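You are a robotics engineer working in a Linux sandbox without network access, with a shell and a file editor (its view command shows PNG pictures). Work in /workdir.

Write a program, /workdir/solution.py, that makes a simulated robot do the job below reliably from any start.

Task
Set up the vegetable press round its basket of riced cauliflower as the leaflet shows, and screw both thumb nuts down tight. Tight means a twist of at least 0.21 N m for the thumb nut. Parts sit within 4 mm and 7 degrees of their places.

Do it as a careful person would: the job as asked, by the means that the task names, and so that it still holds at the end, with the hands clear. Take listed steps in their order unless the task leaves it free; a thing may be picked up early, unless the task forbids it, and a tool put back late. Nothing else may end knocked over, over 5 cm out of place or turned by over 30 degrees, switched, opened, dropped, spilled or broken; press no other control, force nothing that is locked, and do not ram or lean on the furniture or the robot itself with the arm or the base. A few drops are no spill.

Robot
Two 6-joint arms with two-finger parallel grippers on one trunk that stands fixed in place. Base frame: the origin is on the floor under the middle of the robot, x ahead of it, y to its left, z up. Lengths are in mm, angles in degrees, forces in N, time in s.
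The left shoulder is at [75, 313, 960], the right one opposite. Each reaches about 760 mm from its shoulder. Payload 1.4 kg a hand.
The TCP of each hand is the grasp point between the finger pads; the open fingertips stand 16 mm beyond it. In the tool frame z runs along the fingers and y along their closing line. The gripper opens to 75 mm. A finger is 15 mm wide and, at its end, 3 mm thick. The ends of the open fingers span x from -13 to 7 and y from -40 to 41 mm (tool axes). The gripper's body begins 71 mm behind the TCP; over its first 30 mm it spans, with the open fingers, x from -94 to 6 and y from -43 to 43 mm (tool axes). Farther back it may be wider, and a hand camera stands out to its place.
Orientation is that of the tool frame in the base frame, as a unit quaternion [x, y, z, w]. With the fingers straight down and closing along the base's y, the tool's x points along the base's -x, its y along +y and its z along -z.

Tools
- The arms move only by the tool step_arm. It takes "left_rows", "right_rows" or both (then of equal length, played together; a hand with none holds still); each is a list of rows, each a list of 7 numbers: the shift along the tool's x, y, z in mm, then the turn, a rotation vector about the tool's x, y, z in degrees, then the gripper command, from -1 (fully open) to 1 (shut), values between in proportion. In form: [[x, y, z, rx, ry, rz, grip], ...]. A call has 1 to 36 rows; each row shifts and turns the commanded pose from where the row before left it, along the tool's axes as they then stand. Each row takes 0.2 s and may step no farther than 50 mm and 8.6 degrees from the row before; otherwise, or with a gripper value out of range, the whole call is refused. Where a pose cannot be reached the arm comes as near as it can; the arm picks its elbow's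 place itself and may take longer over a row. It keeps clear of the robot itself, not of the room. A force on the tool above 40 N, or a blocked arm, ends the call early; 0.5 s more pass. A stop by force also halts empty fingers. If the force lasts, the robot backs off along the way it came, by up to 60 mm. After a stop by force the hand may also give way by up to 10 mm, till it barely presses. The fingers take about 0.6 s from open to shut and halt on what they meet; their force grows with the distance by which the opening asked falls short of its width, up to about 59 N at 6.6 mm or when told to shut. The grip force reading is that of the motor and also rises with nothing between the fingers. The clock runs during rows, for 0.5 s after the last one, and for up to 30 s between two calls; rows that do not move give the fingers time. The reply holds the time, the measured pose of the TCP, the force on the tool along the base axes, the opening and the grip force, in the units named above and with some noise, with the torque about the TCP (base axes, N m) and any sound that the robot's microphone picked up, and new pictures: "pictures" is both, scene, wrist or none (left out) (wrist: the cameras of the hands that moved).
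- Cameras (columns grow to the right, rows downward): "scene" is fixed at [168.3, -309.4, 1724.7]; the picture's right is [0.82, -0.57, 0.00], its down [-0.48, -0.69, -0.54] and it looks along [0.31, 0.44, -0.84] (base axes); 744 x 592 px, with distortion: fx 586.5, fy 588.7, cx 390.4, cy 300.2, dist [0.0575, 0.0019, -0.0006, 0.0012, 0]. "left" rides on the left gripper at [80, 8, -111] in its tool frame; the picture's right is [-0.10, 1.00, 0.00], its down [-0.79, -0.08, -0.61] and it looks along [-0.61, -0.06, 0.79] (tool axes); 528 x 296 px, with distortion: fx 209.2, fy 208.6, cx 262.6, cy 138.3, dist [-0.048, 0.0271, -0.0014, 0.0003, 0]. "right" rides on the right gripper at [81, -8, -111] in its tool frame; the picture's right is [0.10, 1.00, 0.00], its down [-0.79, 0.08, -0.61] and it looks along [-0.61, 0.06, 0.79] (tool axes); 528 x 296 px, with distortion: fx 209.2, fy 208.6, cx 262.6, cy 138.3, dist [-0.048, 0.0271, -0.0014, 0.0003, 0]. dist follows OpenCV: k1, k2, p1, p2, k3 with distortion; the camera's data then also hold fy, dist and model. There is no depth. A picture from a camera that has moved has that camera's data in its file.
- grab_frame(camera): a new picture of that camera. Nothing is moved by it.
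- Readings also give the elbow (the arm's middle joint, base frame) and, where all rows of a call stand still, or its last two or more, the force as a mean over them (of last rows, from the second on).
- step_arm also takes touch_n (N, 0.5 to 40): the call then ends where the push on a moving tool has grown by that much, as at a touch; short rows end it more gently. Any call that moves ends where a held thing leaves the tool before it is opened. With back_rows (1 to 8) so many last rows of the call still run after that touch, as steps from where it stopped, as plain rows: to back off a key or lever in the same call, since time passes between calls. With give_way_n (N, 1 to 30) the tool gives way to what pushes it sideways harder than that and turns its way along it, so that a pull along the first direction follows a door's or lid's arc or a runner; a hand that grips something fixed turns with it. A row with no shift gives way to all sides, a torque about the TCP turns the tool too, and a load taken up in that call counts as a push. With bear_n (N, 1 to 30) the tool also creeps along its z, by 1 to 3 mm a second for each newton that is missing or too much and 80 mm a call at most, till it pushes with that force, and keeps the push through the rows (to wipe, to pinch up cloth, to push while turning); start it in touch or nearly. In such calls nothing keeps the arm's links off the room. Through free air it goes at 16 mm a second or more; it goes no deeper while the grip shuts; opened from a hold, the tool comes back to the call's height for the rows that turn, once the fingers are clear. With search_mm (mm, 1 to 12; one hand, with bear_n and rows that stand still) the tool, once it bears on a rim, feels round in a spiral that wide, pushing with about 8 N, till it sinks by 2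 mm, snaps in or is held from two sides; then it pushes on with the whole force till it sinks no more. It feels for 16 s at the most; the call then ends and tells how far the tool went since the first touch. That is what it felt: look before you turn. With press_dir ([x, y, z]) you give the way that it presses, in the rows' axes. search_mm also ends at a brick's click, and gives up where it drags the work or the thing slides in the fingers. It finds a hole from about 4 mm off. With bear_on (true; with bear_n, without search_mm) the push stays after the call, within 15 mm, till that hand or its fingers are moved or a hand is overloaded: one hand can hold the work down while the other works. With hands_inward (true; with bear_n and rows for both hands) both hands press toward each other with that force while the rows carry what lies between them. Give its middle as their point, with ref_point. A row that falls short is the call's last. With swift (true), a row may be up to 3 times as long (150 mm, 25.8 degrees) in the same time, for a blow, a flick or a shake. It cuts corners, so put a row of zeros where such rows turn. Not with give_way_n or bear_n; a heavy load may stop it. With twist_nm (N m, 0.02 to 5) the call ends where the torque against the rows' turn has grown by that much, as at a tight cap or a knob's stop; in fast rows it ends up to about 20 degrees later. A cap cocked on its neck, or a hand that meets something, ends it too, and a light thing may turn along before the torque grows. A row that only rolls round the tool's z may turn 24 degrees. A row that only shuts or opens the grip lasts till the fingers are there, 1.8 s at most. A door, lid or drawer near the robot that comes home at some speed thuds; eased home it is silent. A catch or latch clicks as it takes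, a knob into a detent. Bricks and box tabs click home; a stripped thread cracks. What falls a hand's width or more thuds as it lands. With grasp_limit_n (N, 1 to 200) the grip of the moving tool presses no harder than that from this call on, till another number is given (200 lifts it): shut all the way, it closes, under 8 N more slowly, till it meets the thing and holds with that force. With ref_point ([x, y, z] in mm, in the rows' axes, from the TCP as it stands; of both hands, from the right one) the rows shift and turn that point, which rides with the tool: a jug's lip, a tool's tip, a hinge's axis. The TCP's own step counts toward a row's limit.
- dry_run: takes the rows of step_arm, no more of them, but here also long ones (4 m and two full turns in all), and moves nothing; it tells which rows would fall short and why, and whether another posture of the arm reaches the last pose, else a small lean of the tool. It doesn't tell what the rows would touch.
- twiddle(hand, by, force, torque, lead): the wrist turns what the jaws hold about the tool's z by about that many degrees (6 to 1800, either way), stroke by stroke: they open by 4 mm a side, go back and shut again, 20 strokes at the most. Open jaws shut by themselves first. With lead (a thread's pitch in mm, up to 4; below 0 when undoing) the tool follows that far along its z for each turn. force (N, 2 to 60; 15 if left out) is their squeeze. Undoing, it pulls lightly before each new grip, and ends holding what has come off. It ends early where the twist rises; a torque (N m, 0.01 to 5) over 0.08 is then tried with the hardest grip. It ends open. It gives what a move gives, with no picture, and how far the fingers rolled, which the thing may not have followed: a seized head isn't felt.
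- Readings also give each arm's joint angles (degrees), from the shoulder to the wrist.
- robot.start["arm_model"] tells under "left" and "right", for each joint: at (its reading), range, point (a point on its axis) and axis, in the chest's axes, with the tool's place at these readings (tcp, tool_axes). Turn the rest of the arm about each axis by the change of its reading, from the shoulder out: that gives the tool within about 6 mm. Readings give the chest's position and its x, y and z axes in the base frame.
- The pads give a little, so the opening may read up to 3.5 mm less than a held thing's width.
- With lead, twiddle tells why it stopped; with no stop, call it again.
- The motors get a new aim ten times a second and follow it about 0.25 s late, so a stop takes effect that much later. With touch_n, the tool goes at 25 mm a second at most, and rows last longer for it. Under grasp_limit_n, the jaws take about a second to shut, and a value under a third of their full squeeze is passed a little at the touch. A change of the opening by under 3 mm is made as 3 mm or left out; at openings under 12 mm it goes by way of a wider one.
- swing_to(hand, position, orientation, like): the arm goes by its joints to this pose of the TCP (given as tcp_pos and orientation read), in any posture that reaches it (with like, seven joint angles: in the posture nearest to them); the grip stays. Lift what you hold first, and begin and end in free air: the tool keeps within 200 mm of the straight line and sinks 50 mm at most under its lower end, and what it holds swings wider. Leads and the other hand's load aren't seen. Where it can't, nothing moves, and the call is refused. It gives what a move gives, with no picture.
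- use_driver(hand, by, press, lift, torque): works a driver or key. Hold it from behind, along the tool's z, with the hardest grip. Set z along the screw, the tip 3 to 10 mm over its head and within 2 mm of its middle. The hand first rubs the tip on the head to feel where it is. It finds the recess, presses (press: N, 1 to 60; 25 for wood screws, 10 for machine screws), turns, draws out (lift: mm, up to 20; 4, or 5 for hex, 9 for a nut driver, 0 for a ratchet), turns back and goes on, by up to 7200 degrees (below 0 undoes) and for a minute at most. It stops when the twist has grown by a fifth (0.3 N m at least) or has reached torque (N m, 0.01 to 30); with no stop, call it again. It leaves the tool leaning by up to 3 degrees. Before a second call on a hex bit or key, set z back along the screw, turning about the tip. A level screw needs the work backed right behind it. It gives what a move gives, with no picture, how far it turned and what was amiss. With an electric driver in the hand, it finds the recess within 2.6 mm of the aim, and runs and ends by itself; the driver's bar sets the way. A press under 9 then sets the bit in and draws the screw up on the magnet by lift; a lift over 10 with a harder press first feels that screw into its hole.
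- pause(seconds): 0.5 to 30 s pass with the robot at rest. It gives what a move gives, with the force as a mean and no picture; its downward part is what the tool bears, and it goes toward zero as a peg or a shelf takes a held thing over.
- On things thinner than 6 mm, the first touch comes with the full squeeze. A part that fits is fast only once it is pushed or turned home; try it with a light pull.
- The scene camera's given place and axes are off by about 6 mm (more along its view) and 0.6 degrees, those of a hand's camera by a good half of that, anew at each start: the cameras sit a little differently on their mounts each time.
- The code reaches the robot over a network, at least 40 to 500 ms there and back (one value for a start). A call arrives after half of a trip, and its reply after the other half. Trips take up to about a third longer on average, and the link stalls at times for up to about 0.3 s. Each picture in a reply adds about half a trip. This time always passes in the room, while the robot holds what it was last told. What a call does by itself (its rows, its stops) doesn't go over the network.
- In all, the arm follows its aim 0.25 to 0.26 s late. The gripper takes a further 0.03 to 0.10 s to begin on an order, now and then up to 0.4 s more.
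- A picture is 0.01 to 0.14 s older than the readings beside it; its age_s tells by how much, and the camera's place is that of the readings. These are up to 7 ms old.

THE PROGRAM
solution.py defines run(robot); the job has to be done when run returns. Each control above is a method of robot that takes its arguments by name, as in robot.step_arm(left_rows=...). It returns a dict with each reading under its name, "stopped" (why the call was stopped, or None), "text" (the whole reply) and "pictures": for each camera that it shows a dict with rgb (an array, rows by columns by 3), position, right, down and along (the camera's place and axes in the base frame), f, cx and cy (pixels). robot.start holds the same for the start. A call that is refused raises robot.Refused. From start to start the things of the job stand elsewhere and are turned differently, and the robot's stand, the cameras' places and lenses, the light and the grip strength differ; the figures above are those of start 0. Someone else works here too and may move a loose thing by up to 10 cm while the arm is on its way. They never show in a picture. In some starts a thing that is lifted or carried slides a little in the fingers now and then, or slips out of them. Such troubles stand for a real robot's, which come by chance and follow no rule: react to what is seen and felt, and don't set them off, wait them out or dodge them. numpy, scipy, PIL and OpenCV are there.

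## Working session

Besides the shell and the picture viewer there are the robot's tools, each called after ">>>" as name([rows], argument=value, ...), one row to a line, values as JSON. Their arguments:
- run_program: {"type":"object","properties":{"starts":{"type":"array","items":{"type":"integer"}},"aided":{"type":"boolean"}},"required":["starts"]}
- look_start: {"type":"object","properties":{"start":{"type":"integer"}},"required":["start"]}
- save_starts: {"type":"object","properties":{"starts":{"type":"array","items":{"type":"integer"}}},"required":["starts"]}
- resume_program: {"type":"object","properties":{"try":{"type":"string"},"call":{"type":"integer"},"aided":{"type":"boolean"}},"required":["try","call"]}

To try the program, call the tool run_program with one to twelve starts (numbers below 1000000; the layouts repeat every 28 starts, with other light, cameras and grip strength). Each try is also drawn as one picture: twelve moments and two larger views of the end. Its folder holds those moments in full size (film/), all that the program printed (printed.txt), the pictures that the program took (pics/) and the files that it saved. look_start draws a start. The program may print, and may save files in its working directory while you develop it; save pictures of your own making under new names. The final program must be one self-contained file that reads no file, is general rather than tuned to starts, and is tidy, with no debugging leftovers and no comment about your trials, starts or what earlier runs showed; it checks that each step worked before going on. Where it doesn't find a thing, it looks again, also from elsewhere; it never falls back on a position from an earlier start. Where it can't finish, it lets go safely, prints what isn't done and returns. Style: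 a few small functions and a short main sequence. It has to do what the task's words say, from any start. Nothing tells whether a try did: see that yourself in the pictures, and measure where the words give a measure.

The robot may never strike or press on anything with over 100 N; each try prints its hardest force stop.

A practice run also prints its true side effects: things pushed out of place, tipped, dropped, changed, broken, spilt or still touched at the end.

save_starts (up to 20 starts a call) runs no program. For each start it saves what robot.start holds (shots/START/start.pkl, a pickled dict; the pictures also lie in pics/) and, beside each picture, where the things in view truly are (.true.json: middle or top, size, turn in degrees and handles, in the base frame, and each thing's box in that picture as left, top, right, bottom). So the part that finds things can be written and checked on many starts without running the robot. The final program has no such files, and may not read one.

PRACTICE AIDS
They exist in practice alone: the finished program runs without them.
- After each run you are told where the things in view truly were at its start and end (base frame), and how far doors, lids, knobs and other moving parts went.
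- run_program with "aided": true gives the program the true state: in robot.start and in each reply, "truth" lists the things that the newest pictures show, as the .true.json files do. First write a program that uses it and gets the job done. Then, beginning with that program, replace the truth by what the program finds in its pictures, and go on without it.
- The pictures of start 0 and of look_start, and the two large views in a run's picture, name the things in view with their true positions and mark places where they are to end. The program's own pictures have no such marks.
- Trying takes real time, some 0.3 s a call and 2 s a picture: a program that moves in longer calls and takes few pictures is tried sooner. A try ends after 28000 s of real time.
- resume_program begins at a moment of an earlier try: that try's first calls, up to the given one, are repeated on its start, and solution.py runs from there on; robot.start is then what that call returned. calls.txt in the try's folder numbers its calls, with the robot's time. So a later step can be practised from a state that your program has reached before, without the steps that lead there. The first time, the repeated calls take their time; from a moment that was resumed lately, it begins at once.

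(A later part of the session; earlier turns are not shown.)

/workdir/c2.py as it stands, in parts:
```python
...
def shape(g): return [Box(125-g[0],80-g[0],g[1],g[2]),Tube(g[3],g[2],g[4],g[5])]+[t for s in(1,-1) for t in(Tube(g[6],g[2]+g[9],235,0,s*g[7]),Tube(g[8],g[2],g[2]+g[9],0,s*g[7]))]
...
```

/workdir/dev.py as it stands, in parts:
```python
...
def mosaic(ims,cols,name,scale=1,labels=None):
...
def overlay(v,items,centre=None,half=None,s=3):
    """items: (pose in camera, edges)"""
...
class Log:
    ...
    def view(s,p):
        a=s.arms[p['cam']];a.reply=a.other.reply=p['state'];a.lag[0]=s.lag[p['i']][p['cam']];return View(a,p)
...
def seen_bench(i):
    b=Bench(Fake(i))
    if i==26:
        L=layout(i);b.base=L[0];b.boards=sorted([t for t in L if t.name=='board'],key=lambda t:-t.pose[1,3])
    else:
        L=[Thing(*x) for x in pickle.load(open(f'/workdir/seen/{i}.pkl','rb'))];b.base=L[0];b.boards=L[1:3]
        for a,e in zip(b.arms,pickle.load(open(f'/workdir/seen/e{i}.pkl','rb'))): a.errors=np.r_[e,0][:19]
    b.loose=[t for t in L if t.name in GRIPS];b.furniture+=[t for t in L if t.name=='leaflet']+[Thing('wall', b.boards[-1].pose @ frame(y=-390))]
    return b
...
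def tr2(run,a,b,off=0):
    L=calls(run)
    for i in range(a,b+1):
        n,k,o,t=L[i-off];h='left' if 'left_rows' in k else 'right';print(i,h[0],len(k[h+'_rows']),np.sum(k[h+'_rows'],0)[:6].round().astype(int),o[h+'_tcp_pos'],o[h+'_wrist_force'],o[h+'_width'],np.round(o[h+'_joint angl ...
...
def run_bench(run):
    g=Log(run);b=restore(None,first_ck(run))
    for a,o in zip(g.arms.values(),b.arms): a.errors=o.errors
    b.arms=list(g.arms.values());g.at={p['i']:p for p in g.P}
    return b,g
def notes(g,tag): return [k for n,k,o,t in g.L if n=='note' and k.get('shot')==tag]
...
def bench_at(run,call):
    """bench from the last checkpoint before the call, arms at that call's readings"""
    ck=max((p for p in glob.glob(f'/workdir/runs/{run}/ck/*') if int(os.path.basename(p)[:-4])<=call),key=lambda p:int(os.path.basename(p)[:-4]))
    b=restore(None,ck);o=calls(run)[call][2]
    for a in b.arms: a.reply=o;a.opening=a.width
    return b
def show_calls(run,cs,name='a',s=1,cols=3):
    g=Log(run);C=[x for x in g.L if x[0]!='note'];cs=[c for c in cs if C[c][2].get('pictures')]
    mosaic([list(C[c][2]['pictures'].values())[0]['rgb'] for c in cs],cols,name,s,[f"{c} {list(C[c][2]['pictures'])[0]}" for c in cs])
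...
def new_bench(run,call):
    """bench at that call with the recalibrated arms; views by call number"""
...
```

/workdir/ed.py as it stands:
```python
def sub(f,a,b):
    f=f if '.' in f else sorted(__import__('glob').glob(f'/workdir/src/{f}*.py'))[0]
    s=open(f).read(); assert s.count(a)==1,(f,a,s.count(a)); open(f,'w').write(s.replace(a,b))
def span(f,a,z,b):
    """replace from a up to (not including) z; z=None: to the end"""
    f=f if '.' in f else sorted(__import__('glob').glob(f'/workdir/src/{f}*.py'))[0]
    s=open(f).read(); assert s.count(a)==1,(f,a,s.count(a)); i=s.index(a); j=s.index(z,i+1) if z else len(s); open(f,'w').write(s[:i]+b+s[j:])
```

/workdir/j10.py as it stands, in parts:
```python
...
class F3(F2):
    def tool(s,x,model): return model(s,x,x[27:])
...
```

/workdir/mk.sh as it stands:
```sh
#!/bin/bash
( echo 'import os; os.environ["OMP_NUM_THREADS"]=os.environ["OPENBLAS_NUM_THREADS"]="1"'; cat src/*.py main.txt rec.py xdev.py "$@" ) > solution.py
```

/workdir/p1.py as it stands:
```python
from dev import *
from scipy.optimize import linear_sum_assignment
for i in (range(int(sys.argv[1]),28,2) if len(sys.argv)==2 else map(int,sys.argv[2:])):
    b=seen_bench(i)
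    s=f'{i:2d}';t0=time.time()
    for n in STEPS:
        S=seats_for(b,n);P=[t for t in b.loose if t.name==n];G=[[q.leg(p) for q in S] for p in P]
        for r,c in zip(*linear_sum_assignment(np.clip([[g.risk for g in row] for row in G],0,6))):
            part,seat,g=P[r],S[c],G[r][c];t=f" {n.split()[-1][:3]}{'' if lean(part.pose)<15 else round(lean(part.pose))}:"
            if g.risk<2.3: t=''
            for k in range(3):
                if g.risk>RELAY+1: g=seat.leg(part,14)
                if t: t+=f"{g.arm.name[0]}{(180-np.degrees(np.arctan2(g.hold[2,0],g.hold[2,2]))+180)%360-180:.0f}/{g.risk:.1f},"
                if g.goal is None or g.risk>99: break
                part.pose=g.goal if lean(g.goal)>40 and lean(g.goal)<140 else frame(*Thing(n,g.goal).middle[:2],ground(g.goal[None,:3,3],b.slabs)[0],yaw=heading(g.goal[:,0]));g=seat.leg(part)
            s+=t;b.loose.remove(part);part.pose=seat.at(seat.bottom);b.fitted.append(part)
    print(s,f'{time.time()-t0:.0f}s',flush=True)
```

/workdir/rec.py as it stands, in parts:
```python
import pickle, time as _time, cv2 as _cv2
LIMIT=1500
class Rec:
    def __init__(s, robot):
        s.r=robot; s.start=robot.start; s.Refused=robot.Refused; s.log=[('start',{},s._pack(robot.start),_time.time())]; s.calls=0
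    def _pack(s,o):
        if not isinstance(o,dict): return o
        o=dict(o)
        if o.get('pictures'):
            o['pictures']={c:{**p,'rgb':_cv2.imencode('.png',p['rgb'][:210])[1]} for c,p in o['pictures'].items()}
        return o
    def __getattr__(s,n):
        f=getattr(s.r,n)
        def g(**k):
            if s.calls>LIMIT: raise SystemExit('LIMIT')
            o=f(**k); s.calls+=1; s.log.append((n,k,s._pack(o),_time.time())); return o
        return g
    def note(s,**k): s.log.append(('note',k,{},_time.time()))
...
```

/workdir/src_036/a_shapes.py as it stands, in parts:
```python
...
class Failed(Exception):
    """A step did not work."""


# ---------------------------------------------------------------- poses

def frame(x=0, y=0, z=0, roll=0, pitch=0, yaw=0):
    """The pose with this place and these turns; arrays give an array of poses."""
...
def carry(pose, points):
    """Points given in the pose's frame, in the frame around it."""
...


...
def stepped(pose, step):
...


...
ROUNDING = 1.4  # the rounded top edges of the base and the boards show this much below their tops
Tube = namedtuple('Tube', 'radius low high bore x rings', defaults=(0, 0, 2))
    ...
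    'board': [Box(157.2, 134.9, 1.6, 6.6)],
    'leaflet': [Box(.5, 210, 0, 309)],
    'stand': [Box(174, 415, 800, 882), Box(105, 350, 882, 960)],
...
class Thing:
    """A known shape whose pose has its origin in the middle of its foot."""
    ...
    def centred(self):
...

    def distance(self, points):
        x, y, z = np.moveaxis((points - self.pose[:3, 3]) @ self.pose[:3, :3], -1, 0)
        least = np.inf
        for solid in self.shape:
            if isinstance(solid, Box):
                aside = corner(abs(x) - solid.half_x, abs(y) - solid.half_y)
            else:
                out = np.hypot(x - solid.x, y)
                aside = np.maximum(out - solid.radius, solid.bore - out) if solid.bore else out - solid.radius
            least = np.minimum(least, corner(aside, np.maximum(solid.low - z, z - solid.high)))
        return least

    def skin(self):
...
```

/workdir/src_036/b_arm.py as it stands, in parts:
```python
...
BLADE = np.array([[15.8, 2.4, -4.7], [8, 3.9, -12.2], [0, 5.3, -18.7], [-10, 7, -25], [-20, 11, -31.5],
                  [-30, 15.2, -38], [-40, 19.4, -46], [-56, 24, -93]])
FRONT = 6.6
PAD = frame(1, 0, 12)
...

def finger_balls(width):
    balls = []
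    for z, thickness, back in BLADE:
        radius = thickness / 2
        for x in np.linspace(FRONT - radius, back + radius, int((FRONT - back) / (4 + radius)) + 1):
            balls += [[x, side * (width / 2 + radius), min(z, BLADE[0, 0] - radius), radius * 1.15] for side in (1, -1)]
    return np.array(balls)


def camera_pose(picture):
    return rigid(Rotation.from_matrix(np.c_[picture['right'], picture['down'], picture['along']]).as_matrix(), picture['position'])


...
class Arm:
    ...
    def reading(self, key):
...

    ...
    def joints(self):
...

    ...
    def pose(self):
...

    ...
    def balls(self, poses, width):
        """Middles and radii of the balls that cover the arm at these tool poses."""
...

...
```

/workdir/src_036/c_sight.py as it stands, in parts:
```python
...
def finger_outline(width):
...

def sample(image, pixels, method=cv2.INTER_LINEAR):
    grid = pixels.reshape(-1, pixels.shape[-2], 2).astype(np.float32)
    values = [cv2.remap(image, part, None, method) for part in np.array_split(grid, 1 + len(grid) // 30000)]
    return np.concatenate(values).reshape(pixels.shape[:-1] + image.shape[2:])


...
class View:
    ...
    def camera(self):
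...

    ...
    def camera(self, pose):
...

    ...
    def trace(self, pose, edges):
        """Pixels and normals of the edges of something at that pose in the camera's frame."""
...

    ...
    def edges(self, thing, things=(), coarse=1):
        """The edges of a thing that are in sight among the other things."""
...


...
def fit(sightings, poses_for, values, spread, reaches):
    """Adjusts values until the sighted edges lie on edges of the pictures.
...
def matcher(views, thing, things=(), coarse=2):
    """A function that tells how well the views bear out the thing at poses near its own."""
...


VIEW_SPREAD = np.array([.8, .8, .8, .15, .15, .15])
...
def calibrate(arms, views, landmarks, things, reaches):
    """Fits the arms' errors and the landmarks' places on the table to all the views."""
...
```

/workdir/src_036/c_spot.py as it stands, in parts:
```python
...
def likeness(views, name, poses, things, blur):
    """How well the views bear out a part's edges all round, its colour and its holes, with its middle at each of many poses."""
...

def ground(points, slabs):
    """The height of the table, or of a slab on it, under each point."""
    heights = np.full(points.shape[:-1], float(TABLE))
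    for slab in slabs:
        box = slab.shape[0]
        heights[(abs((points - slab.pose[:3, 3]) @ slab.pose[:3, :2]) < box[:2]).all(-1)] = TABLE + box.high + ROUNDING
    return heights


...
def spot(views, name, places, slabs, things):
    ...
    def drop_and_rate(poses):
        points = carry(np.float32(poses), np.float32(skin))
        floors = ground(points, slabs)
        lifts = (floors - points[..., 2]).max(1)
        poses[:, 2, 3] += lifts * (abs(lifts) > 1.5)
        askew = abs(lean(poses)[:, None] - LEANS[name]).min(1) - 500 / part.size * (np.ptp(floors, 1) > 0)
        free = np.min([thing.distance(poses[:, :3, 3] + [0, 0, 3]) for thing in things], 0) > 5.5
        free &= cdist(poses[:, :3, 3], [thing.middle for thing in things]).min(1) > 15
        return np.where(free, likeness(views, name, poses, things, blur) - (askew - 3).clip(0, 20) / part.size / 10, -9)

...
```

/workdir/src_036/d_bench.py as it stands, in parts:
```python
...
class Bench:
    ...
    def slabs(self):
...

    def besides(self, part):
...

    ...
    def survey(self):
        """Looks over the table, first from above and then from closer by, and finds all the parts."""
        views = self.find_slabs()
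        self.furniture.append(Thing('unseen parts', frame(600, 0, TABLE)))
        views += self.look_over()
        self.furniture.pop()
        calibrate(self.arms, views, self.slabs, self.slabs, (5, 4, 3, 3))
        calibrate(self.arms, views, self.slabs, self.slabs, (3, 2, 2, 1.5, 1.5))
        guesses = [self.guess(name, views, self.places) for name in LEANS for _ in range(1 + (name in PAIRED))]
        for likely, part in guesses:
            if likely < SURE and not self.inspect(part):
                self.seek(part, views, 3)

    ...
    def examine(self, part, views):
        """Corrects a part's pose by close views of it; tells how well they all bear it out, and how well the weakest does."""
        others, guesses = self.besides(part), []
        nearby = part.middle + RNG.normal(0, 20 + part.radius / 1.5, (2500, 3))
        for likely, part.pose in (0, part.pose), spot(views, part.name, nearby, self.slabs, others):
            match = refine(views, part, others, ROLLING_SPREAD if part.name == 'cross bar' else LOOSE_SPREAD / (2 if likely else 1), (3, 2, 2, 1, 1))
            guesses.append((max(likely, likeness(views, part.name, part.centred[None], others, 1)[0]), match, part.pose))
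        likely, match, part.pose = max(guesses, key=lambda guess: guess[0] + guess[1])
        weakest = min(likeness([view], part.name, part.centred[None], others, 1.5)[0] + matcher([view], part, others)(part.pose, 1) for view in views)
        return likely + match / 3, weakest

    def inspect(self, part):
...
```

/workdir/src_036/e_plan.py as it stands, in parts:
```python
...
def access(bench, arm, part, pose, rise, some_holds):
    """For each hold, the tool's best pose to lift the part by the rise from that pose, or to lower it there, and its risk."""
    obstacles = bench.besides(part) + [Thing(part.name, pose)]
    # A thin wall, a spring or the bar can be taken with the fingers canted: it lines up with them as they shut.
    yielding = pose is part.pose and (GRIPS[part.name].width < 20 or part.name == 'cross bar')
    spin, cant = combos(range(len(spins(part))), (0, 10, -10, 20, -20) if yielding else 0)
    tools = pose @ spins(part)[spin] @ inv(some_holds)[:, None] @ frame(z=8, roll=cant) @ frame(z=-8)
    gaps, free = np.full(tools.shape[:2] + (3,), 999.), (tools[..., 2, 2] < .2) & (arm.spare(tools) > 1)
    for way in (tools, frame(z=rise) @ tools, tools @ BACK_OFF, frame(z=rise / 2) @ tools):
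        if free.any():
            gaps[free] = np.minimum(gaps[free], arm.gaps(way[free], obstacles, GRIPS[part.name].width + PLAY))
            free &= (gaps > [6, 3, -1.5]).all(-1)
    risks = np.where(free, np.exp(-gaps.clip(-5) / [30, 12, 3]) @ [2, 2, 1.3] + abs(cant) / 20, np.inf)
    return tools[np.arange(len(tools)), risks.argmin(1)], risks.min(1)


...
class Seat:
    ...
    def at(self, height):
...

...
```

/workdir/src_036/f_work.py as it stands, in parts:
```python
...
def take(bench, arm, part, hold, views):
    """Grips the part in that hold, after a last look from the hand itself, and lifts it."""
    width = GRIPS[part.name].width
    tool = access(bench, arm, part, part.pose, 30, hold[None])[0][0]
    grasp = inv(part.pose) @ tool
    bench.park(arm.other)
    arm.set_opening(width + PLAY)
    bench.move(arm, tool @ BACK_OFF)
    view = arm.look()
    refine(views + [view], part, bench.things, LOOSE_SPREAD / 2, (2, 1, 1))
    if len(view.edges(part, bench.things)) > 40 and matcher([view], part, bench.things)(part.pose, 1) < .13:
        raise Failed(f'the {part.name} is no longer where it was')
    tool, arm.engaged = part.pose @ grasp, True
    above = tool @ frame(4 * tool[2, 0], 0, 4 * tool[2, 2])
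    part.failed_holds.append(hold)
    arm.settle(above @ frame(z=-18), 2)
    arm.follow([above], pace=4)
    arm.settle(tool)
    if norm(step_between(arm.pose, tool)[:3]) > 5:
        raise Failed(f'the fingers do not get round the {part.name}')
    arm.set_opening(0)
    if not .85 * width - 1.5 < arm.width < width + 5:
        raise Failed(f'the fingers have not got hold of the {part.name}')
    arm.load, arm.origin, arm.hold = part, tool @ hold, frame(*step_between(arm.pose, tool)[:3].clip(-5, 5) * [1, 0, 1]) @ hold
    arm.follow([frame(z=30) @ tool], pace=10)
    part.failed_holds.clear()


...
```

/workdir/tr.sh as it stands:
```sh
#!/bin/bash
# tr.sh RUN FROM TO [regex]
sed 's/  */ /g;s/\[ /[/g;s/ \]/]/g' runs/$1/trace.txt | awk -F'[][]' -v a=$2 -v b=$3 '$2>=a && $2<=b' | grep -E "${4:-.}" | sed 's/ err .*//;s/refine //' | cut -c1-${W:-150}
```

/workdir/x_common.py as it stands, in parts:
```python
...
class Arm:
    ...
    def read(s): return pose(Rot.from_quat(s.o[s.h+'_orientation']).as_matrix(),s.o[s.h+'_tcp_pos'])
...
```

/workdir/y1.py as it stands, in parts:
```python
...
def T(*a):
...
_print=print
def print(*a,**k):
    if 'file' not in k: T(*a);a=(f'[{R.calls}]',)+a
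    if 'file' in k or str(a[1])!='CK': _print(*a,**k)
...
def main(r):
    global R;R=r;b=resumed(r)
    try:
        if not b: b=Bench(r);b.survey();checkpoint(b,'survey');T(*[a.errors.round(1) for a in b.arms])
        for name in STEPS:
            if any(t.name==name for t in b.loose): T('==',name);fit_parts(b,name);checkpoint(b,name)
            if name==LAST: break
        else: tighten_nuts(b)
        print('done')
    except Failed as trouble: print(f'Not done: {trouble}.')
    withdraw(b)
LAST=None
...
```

View /workdir/v/a.png

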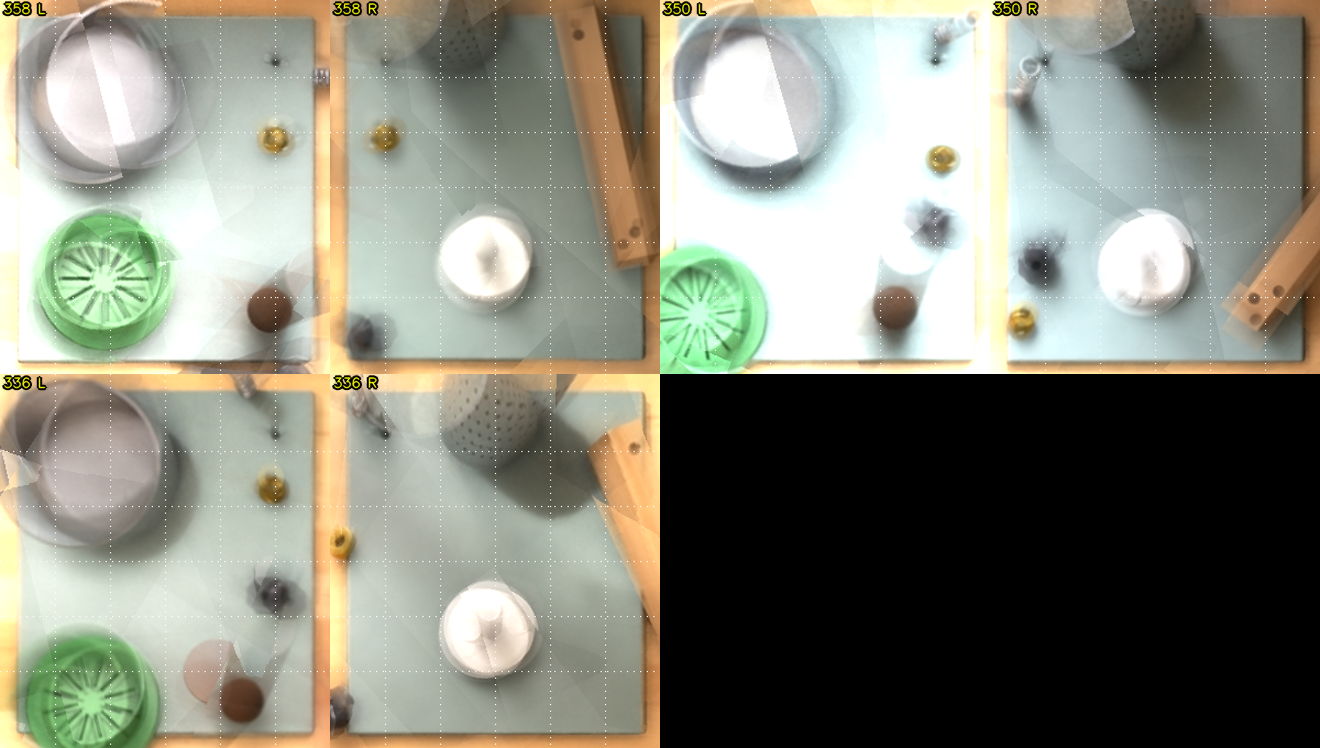

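```bash
cd /workdir; python3 - <<'E'
from ed import *
sub('a',"    'leaflet': [","    'peg': [Tube(3.5, 8, 22)],\n    'leaflet': [")
sub('d',"""        calibrate(self.arms, views, self.slabs, self.slabs, (3, 2, 2, 1.5, 1.5))
""","""        calibrate(self.arms, views, self.slabs, self.slabs, (3, 2, 2, 1.5, 1.5))
        self.furniture += [Thing('peg', board.pose @ frame(114, y)) for board, y in zip(self.boards, (-100, 100))]
""")
sub('c_sp',"[thing.middle for thing in things]).min(1) > 15","[thing.middle for thing in things if thing.name != 'peg']).min(1) > 15")
sub('c_si',"""    grid = pixels.reshape(-1, pixels.shape[-2], 2).astype(np.float32)
    values = [cv2.remap(image, part, None, method) for part in np.array_split(grid, 1 + len(grid) // 30000)]
    return np.concatenate(values).reshape(pixels.shape[:-1] + image.shape[2:])
""","""    if not pixels.size:
        return np.zeros(pixels.shape[:-1] + image.shape[2:])
    grid = pixels.reshape(-1, pixels.shape[-2], 2).astype(np.float32)
    values = [cv2.remap(image, part, None, cv2.INTER_LINEAR) for part in np.array_split(grid, 1 + len(grid) // 30000)]
    return np.concatenate(values).reshape(pixels.shape[:-1] + image.shape[2:])
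""")
sub('c_si',"def sample(image, pixels, method=cv2.INTER_LINEAR):","def sample(image, pixels):")
sub('f',"""    if len(view.edges(part, bench.things)) > 40 and matcher([view], part, bench.things)(part.pose, 1) < .13:
        raise Failed(f'the {part.name} is no longer where it was')
    tool, arm.engaged = part.pose @ grasp, True
    above = tool @ frame(4 * tool[2, 0], 0, 4 * tool[2, 2])
    part.failed_holds.append(hold)
""","""    part.failed_holds.append(hold)
    if len(view.edges(part, bench.things)) > 40 and max(evidence(view, part, bench.besides(part))) < .26 - .09 * len(part.failed_holds):
        raise Failed(f'the {part.name} is no longer where it was')
    tool, arm.engaged = part.pose @ grasp, True
    above = tool @ frame(4 * tool[2, 0], 0, 4 * tool[2, 2])
""")
sub('d',"""        weakest = min(likeness([view], part.name, part.centred[None], others, 1.5)[0] + matcher([view], part, others)(part.pose, 1) for view in views)
        return likely + match / 3, weakest
""","""        return likely + match / 3, min(sum(evidence(view, part, others)) for view in views)
""")
sub('c_sp',"def ground(points, slabs):",'''def evidence(view, part, things):
    """How well one view bears out a part where it is thought to be: its likeness, and the match of its edges."""
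    return likeness([view], part.name, part.centred[None], things, 1.5)[0], matcher([view], part, things)(part.pose, 1)


def ground(points, slabs):''')
E
grep -n "method\|INTER_" src/*.py; cat > n10.py <<'E'
from dev import *
for c in (429,445):
    b=bench_at('037_start358',c);a=b.arms[0];peg=Thing('peg',b.boards[0].pose@frame(114,-100))
    m,r=a.balls(a.pose,a.width);print(c,(peg.distance(m)-r).min(),(b.boards[0].distance(m)-r).min())
tr2('037_start358',426,429)
E
python3 n10.py; W=150 ./tr.sh 037_start352 296 330; W=150 ./tr.sh 037_start350 622 650 | grep -v 'examine '
```

```text
src/c_sight.py:77:    values = [cv2.remap(image, part, None, cv2.INTER_LINEAR) for part in np.array_split(grid, 1 + len(grid) // 30000)]
429 8.410869847147124 4.202829657409152
445 11.876475324678818 4.7464467298541155
426 l 1 [ 0  0 10  0  0 -1] [454.7, 324.5, 774.1] [1.2, 0.3, 0.8] 29.3 [-20  52   0  89  50  64  73] 
427 l 5 [ 0  0 19  0  0  0] [456.7, 322.0, 766.0] [-1.7, 1.9, 3.2] 29.3 [-20  53   0  89  48  63  74] 
428 l 1 [-1  3 15 -1 -1  0] [459.1, 316.8, 762.0] [-0.7, 3.5, 6.3] 29.3 [-19  53   0  89  47  63  74] 
429 l 1 [  8  -8 -22   2   1   1] [459.4, 313.9, 762.4] [1.1, 0.2, -0.3] 29.3 [-19  53   0  89  47  62  74] 
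[298] sits_at 0.54 [0.48 0.55] d [1.7 -1.7 -1.2] [0.6 0.3 0.] lean 0.6
[298] CK 298 pusher block
[298] == cross bar
[302] spot cross bar 2 2500 0.55 [179. -541. 751.] 2
[302] examine 0.55 [0.42 0.65] d [0.4 0.1 -0.5] [1.8 0.2 -0.1] lean 16.1
[302] examine 0.59 [0.43 0.7] d [0.1 4.2 0.8] [-13.9 0.9 0.7] lean 12.4
[302] examined cross bar [0.74 0.7] [177. -538. 752.] 12
[302] take cross bar right tilt 20 [177. -538. 752.] 12
[305] take 0.45 [0.26 0.6 0.46] d [1.1 0.9 -0.4] [-0.5 0.1 0.1] lean 12.9
[315] width 35.3 [3.8 0. 2.2]
[626] spot thumb nut 2 2500 0.71 [401. -47. 758.] 2
[626] examined thumb nut [0.85 0.98] [401. -47. 758.] 3
[626] take thumb nut left tilt 35 [401. -47. 758.] 3
[630] take 0.28 [0.38 0.35 0.07] d [-0.1 0.1 -0.] [0.4 -0.3 0.] lean 3.3
[630] Trying again: the thumb nut is no longer where it was.
[635] spot thumb nut 2 2500 0.63 [401. -46. 758.] 5
[635] examined thumb nut [0.78 0.84] [402. -46. 758.] 5
[635] take thumb nut left tilt 35 [402. -46. 758.] 5
[638] take 0.3 [0.33 0.35 0.16] d [0.2 0.4 0.1] [-0.3 -0.4 -0.] lean 5.7
[649] width 32.5 [0.4 0. 0.8]
```

```bash
cd /workdir; cat > n10.py <<'E'
from dev import *
run='037_start358'
b,g=run_bench(run);C=np.cumsum([x[0]!='note' for x in g.L])-1
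for k in notes(g,'take'):
  c0=C[k['call']]
  if c0 in(425,438,454):
    v=g.view(g.at[k['call']]);p=Thing('spring',v.camera@k['items'][0][1]);B=inv(b.boards[0].pose)
    print(c0,'spring in board',carry(B,carry(p.pose,np.array([[0,0,0],[0,0,36]]))).round(1).tolist())
    for c in range(c0,c0+7):
        a=bench_at(run,c).arms[0];m,r=a.balls(a.pose,a.width);tips=carry(B@a.pose,np.array([[1,s*(a.width/2+1),15.8] for s in(1,-1)]))
        print('  ',c,tips.round(1).tolist(),'board',(b.boards[0].distance(m)-r).min().round(1),'spring',(p.distance(m)-r).min().round(1),a.reading('wrist_force'),(B@a.pose)[:3,2])
show_calls(run,[425,438,454],s=1.5,cols=2)
E
python3 n10.py
```

```text
425 spring in board [[100.6, -137.1, 6.2], [100.0, -173.1, 7.6]]
   425 [[86.1, -137.3, 30.6], [117.4, -137.8, 30.3]] board 21.3 spring 18.3 [0.2 0.4 0.5] [-0.02 -0.45 -0.89]
   426 [[85.4, -139.8, 22.5], [116.7, -140.2, 22.2]] board 13.2 spring 11.9 [1.2 0.3 0.8] [-0.02 -0.46 -0.89]
   427 [[87.4, -142.6, 14.4], [118.7, -143.0, 14.3]] board 6.1 spring 5.3 [-1.7  1.9  3.2] [-0.01 -0.46 -0.89]
   428 [[89.4, -148.3, 10.5], [120.7, -148.5, 10.5]] board 3.3 spring 1.8 [-0.7  3.5  6.3] [-0.   -0.47 -0.88]
   429 [[89.3, -151.1, 10.9], [120.6, -151.6, 10.9]] board 4.2 spring 1.8 [ 1.1  0.2 -0.3] [-0.01 -0.47 -0.88]
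   430 [[85.9, -144.3, 28.3], [117.2, -144.9, 27.9]] board 19.6 spring 15.7 [-0.1 -0.7 -1. ] [-0.02 -0.48 -0.88]
   431 [[129.0, -157.5, 56.8], [100.1, -167.6, 63.3]] board 52.4 spring 46.7 [ 0.3 -0.8 -0.7] [-0.14 -0.21 -0.97]
438 spring in board [[97.3, -172.8, 7.8], [100.8, -137.0, 6.2]]
   438 [[86.9, -136.3, 30.8], [117.7, -139.1, 32.6]] board 22.1 spring 18.2 [ 0.  -0.7  0. ] [ 0.02 -0.4  -0.92]
   439 [[83.0, -138.9, 18.9], [113.9, -141.6, 20.2]] board 10.3 spring 9.3 [-1.7  0.  -0.1] [ 0.01 -0.39 -0.92]
   440 [[82.8, -143.1, 19.8], [113.6, -146.3, 21.2]] board 11.7 spring 9.9 [-0.1  0.1 -0.4] [ 0.   -0.39 -0.92]
   441 [[83.0, -142.0, 19.7], [113.8, -145.0, 21.1]] board 11.3 spring 9.9 [0.1 0.1 0.4] [ 0.   -0.39 -0.92]
   442 [[85.7, -140.3, 22.9], [116.5, -143.2, 24.6]] board 14.3 spring 12.1 [ 2.5  1.6 -1.4] [ 0.01 -0.39 -0.92]
   443 [[87.3, -144.8, 11.0], [118.1, -147.6, 13.0]] board 5.0 spring 3.7 [-0.7  1.4  3.5] [ 0.02 -0.39 -0.92]
   444 [[87.9, -147.5, 10.0], [119.0, -150.2, 11.9]] board 3.8 spring 2.5 [-3.4  1.   4.7] [ 0.02 -0.4  -0.92]
454 spring in board [[99.4, -135.4, 6.8], [98.0, -171.0, 12.0]]
   454 [[89.4, -166.9, 34.9], [119.9, -169.0, 30.9]] board 39.6 spring 14.3 [-1.9  0.8 -0.6] [-0.09  0.44 -0.89]
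   455 [[87.6, -165.9, 27.8], [118.1, -167.6, 23.6]] board 34.1 spring 8.8 [ 1.3  0.1 -0.3] [-0.1   0.46 -0.88]
   456 [[84.7, -166.4, 27.4], [115.1, -168.2, 23.0]] board 34.2 spring 9.9 [ 2.2  1.9 -0.3] [-0.1   0.46 -0.88]
   457 [[81.5, -158.0, 15.2], [111.9, -159.9, 10.7]] board 21.4 spring 3.6 [-0.8 -0.2  1. ] [-0.1   0.47 -0.88]
   458 [[83.3, -156.0, 9.9], [113.8, -157.8, 5.7]] board 17.4 spring 5.5 [ 2.1 -1.8  6.4] [-0.1   0.46 -0.88]
   459 [[82.9, -155.4, 10.8], [113.3, -157.3, 6.4]] board 17.2 spring 5.4 [-0.2 -0.5  1.5] [-0.1   0.46 -0.88]
   460 [[88.5, -155.9, 10.4], [106.1, -157.0, 7.8]] board 17.5 spring -2.0 [ 0.4 -0.3  0.5] [-0.1   0.46 -0.88]
```

View /workdir/v/a.png

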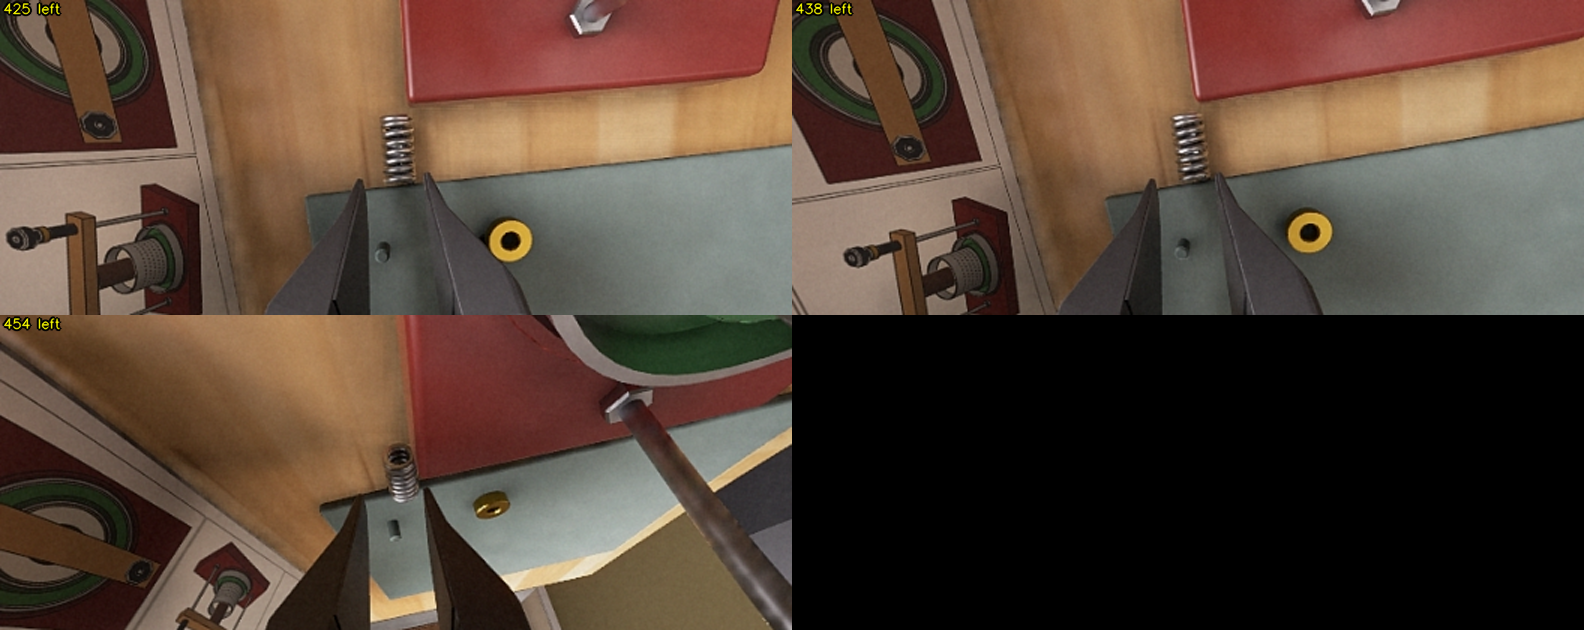

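```bash
cd /workdir; cat t8.py; python3 - <<'E'
import glob,re,numpy as np
for f in sorted(glob.glob('runs/03[4-9]_*/trace.txt')):
    t=open(f).read();w=[np.array(x.split(),float) for x in re.findall(r'width \S+ \[(.*?)\]',t)]
    print(f[5:17],' '.join(f'{np.linalg.norm(x):.0f}' for x in w),'|',t.count('not get round'))
E
python3 t8.py 036 037
```

```text
import re,glob,sys
import numpy as np
from collections import defaultdict
D=defaultdict(list)
for f in [f for p in sys.argv[1:] for f in sorted(glob.glob(f'runs/{p}*/trace.txt'))]:
    n=0
    for l in open(f):
        if '== ' in l: name=l.split('== ')[1].strip()
        if ' take ' in l and 'tilt' in l: n=0;last=None
        m=re.search(r'lower feel_in (\S+) left (\S+)',l)
        if m: n+=1;last=float(m[2])
        m=re.search(r'lower set_in (\S+) left (\S+)',l)
        if m:
            D[name].append(n)
            if float(m[2])>3 or last>=2: print(f[5:-10],l.split()[0],name,'pecks',n,'last',last,'from',m[1],'left',m[2])
for k,v in D.items(): print(k,sorted(v)[::-1][:12],len(v))
034_start281 1 1 1 0 0 1 1 1 0 1 0 1 | 0
034_start283 1 0 0 0 1 1 1 2 0 1 1 1 0 | 0
034_start285 1 1 1 1 0 0 1 0 1 1 0 2 | 0
034_start286 0 0 2 1 0 1 1 1 0 0 0 1 | 0
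034_start288 1 1 1 1 1 1 1 1 1 2 1 1 | 0
034_start290 0 1 1 1 1 1 0 1 0 0 1 1 0 3 | 0
034_start294 0 1 1 1 1 3 | 0
034_start298 1 1 2 1 1 1 1 1 3 1 0 2 0 | 0
035_start282 1 1 0 1 0 0 1 1 1 2 0 1 | 0
035_start284 1 1 1 1 1 0 0 1 1 1 1 1 | 0
035_start289  | 0
035_start291 0 1 1 1 0 1 0 1 1 0 0 2 | 0
035_start295 0 0 1 1 1 1 1 2 0 1 0 1 0 | 0
035_start296  | 0
035_start297 1 0 1 1 1 1 1 1 1 1 1 1 0 2 | 0
035_start301 1 0 0 2 1 0 2 1 1 1 0 0 | 0
035_start305 1 1 1 1 2 1 1 2 1 2 1 1 0 | 0
035_start306 1 1 1 0 1 0 0 1 1 1 1 1 | 0
035_start307  | 0
035_start318 2 1 4 1 2 0 0 2 1 1 1 2 0 1 | 0
036_start289 1 1 1 1 1 1 0 1 1 2 0 1 | 0
036_start296 1 1 1 1 2 | 0
036_start304 1 1 1 1 0 1 0 2 2 0 0 0 1 | 0
036_start307 1 1 1 0 1 1 1 1 1 1 0 2 | 0
036_start313 1 1 0 0 2 0 2 1 1 1 0 3 | 0
036_start319 1 0 1 1 0 1 1 1 1 0 0 2 | 1
036_start322 1 0 1 1 1 1 1 1 1 2 2 0 1 2 1 | 0
036_start325 1 1 1 1 1 1 1 0 2 0 | 0
037_start336 0 0 2 1 2 0 0 1 1 1 1 1 1 | 0
037_start343 1 0 1 2 1 1 2 1 1 0 1 3 | 0
037_start349 1 1 0 1 0 1 1 4 0 1 1 1 | 0
037_start350 2 0 1 1 1 1 0 1 0 1 0 1 1 | 0
037_start352 2 0 1 1 1 4 | 0
037_start353 1 1 1 1 0 2 0 2 1 2 0 1 1 1 | 0
037_start355 1 2 1 1 1 2 | 0
037_start358 1 1 1 0 1 1 1 4 1 1 1 1 | 2
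036_start325 [523] spring pecks 1 last 1.0 from 50.8 left 27.9
037_start350 [483] spring pecks 1 last 1.0 from 49.0 left 20.6
drip pan [6, 5, 1, 1, 1, 1, 1, 1, 1, 1, 1, 1] 16
drain grid [1, 1, 1, 1, 1, 1, 1, 1, 1, 1, 1, 1] 16
basket [1, 1, 1, 1, 1, 1, 1, 1, 1, 1, 1, 1] 16
press plate [1, 1, 1, 1, 1, 1, 1, 1, 1, 1, 1, 1] 16
pusher block [4, 1, 1, 1, 1, 1, 1, 1, 1, 1, 1, 1] 16
cross bar [3, 2, 2, 2, 1, 1, 1, 1, 1, 1, 1, 1] 14
spring [1, 1, 1, 1, 1, 1, 1, 1, 1, 1, 1, 1] 27
collar [26, 3, 1, 1, 1, 1, 1, 1, 1, 1, 1, 1] 25
thumb nut [5, 2, 2, 2, 2, 2, 1, 1, 1, 1, 1, 1] 23
```

```bash
cd /workdir; cat > n11.py <<'E'
from dev import *
run='037_start358'
b,view=new_bench(run,425)
print(*[a.errors.round(1) for a in b.arms],sep='\n')
ims=[]
for c in (420,422,425,433,435,438,449,451,454):
    try: v=view(c)
    except KeyError: continue
    cam=v.camera;P=np.array([t.pose for t in b.slabs])
    v.error=fit([(v,v.edges(t,b.things)) for t in b.slabs],lambda e:inv(stepped(cam,e))@P,np.zeros(6),VIEW_SPREAD*4,(6,5,4,4,3,2,1.5,1.5))
    print(c,v.joints.round(),'camera moves',(v.camera-cam)[:3,3].round(1),'tip moves',((v.camera-cam)@inv(v.arm.mount)@PAD)[:3,3].round(1),v.error[3:].round(1))
    if c in(425,454): ims.append(overlay(v,[(inv(cam)@t.pose,v.edges(t,b.things)) for t in b.slabs[:2]]+[(inv(v.arm.mount),finger_outline(v.width))],s=2.6))
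mosaic(ims,1,'a')
E
python3 n11.py;  W=150 ./tr.sh 037_start349 0 2000 'take [a-z]|width' | sed -n 15,16p
```

```text
[-0.   0.1  0.1 -1.7  0.5 -0.2  0.5 -0.1  0.8 -0.1 -0.4  0.  -1.5 -4.6 -4.5 -0.4  0.1  0.2]
[ 0.1  0.  -0.1 -1.1  1.7 -1.4 -0.3 -0.2  0.3  0.1  0.   0.  -4.3 -4.9 -1.2 -0.1 -0.2 -0.2]
420 [  1.  37.  93.  45.  80. -53.] camera moves [ 0.2  1.2 -0. ] tip moves [-0.   1.1 -0.1] [ 0.  -0.1  0. ]
422 [ 11.  56.  58.  82. 117.  97.] camera moves [ 2.  -2.1 -1.6] tip moves [ 2.2 -2.  -1.3] [-0.1 -0.  -0.2]
425 [-20.  52.  88.  51.  65.  73.] camera moves [-1.   0.4 -1.1] tip moves [-0.5  0.6 -1. ] [-0.1 -0.2 -0. ]
[403] take spring right tilt -55 [589. -173. 748.] 92
[419] width 16.2 [2.3 0. 2.8]Traceback (most recent call last):
  File "/workdir/n11.py", line 12, in <module>
    if c in(425,454): ims.append(overlay(v,[(inv(cam)@t.pose,v.edges(t,b.things)) for t in b.slabs[:2]]+[(inv(v.arm.mount),finger_outline(v.width))],s=2.6))
                                 ~~~~~~~^^^^^^^^^^^^^^^^^^^^^^^^^^^^^^^^^^^^^^^^^^^^^^^^^^^^^^^^^^^^^^^^^^^^^^^^^^^^^^^^^^^^^^^^^^^^^^^^^^^^^^^^^^^^^^^^^^^
  File "/workdir/dev.py", line 51, in overlay
    im=cv2.warpAffine(v.picture['rgb'],np.array([[s,0,-u[0]*s],[0,s,-u[1]*s]],float),size,flags=cv2.INTER_CUBIC)
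cv2.error: OpenCV(4.12.0) :-1: error: (-5:Bad argument) in function 'warpAffine'
> Overload resolution failed:
>  - Can't parse 'dsize'. Sequence item with index 0 has a wrong type
>  - Can't parse 'dsize'. Sequence item with index 0 has a wrong type
```

View /workdir/v/a.png

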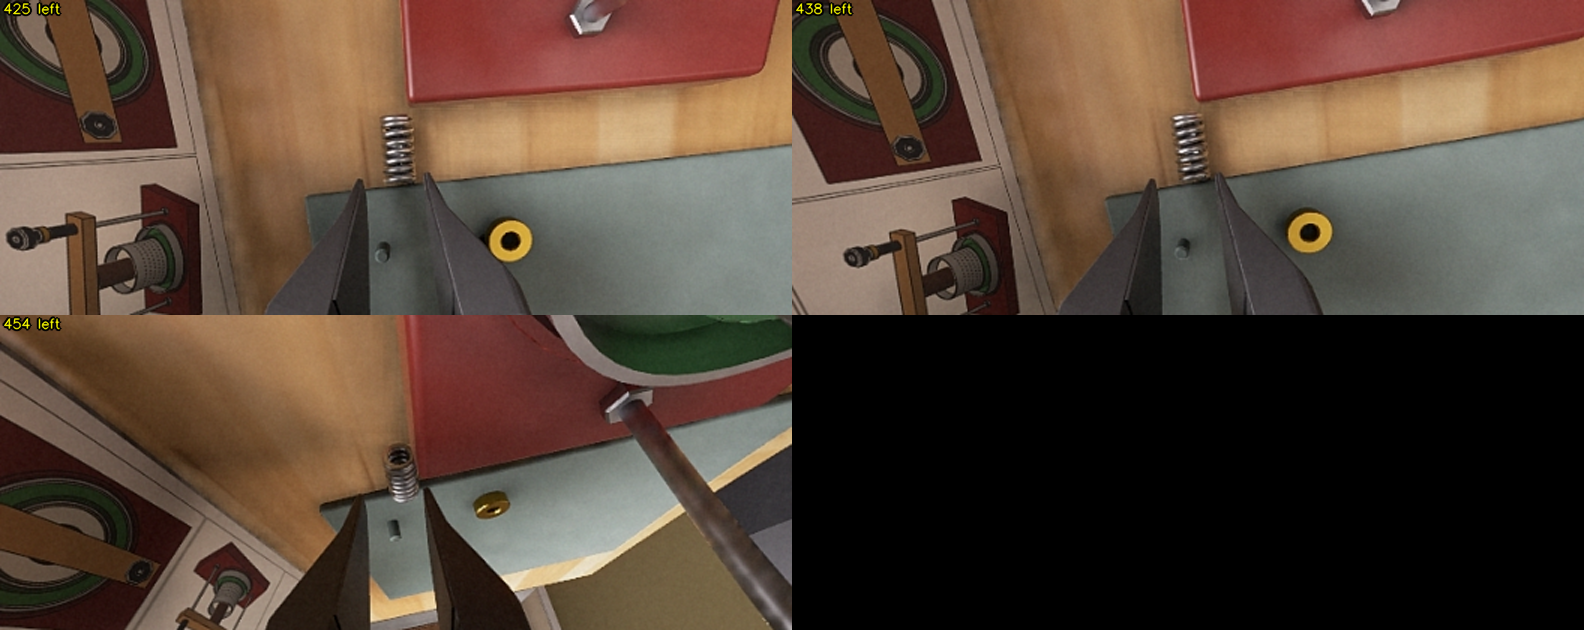

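```bash
cd /workdir; python3 - <<'E'
from ed import *
sub('a',"""np.maximum(solid.low - z, z - solid.high)))
        return least
""","""np.maximum(solid.low - z, z - solid.high)))
        return least - ROUNDING * (self.name in ('base', 'board'))
""")
span('b',"def finger_balls(width):","def camera_pose",'''def finger_balls(width):
    spots = [(x, z, thickness / 2) for z, thickness, back in BLADE
             for x in np.linspace(FRONT - thickness / 2, back + thickness / 2, int((FRONT - back) / (4 + thickness / 2)) + 1)]
    spots += [(back + thickness / 2, z, thickness / 2) for z, thickness, back in (BLADE[:3] + BLADE[1:4]) / 2]
    return np.array([[x, side * (width / 2 + radius), min(z, BLADE[0, 0] - radius), radius * 1.15] for x, z, radius in spots for side in (1, -1)])


''')
sub('a','''    """A step did not work."""
''','''    """A step did not work."""


TROUBLES = Failed, ValueError, cv2.error  # a picture that shows nothing of use can also upset the arithmetic
''')
sub('f',"        except Failed as trouble:\n            troubles","        except TROUBLES as trouble:\n            troubles")
sub('main.txt',"except Failed as trouble","except TROUBLES as trouble")
sub('y1.py',"    if 'file' not in k: T(*a);","    if 'file' not in k and sys.exc_info()[0] not in(None,Failed): import traceback;_print(traceback.format_exc())\n    if 'file' not in k: T(*a);")
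sub('dev.py',"+[Thing('wall', b.boards[-1].pose @ frame(y=-390))]","+[Thing('wall', b.boards[-1].pose @ frame(y=-390))]+[Thing('peg',B.pose@frame(114,y)) for B,y in zip(b.boards,(-100,100))]")
E
python3 p1.py 0 > /tmp/plan0.txt 2>&1 & python3 p1.py 1 > /tmp/plan1.txt 2>&1; wait; sort -n /tmp/plan[01].txt | grep :
```

```text
 0 bas:l55/2.3, bar:r10/4.5,l30/1.1, 15s
 3 bar:r0/6.1,l45/2.9, 18s
 5 col39:l-90/inf, nut59:l-50/3.4, 23s
 7 bar:r45/3.3, col26:l-55/3.7, nut85:l95/2.5, 20s
10 bar:r-10/4.7,l30/1.1, 20s
11 bar:r50/2.5, 15s
14 bar:r0/5.0,l40/1.5, 18s
15 bar:r0/4.2,l10/0.9, spr89:r-55/2.9, 21s
16 pan:l45/4.5, bar:r-30/5.0, spr:r40/2.8, col:r40/2.6, 16s
17 bar:r0/5.3,l40/2.0, 16s
18 bar:r20/5.4,l40/1.5, spr110:l110/2.9, nut83:l-75/4.3, 23s
23 bar:r0/4.6,l35/1.3, 17s
24 bar:r-5/4.8,l35/1.4, nut95:l-75/4.2, 21s
25 bar:r0/4.4,r35/1.2, spr93:l-50/2.3, 18s
```

```bash
cd /workdir; python3 - <<'E'
from ed import *
sub('e',"gaps > [6, 3, -1.5]","gaps > [6, 3, -3.5]")
E
python3 p1.py 0 5 22 & python3 p1.py 0 7 16; wait; ./mk.sh y1.py
```

```text
 7 bar:r45/3.3, col26:l-55/3.7, nut85:l95/2.5, 22s
 5 col39:l60/3.5, nut59:l-50/3.4, 26s
16 pan:l45/4.5, bar:r-30/5.0, spr:r40/2.8, col:r40/2.6, 18s
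22 20s
```

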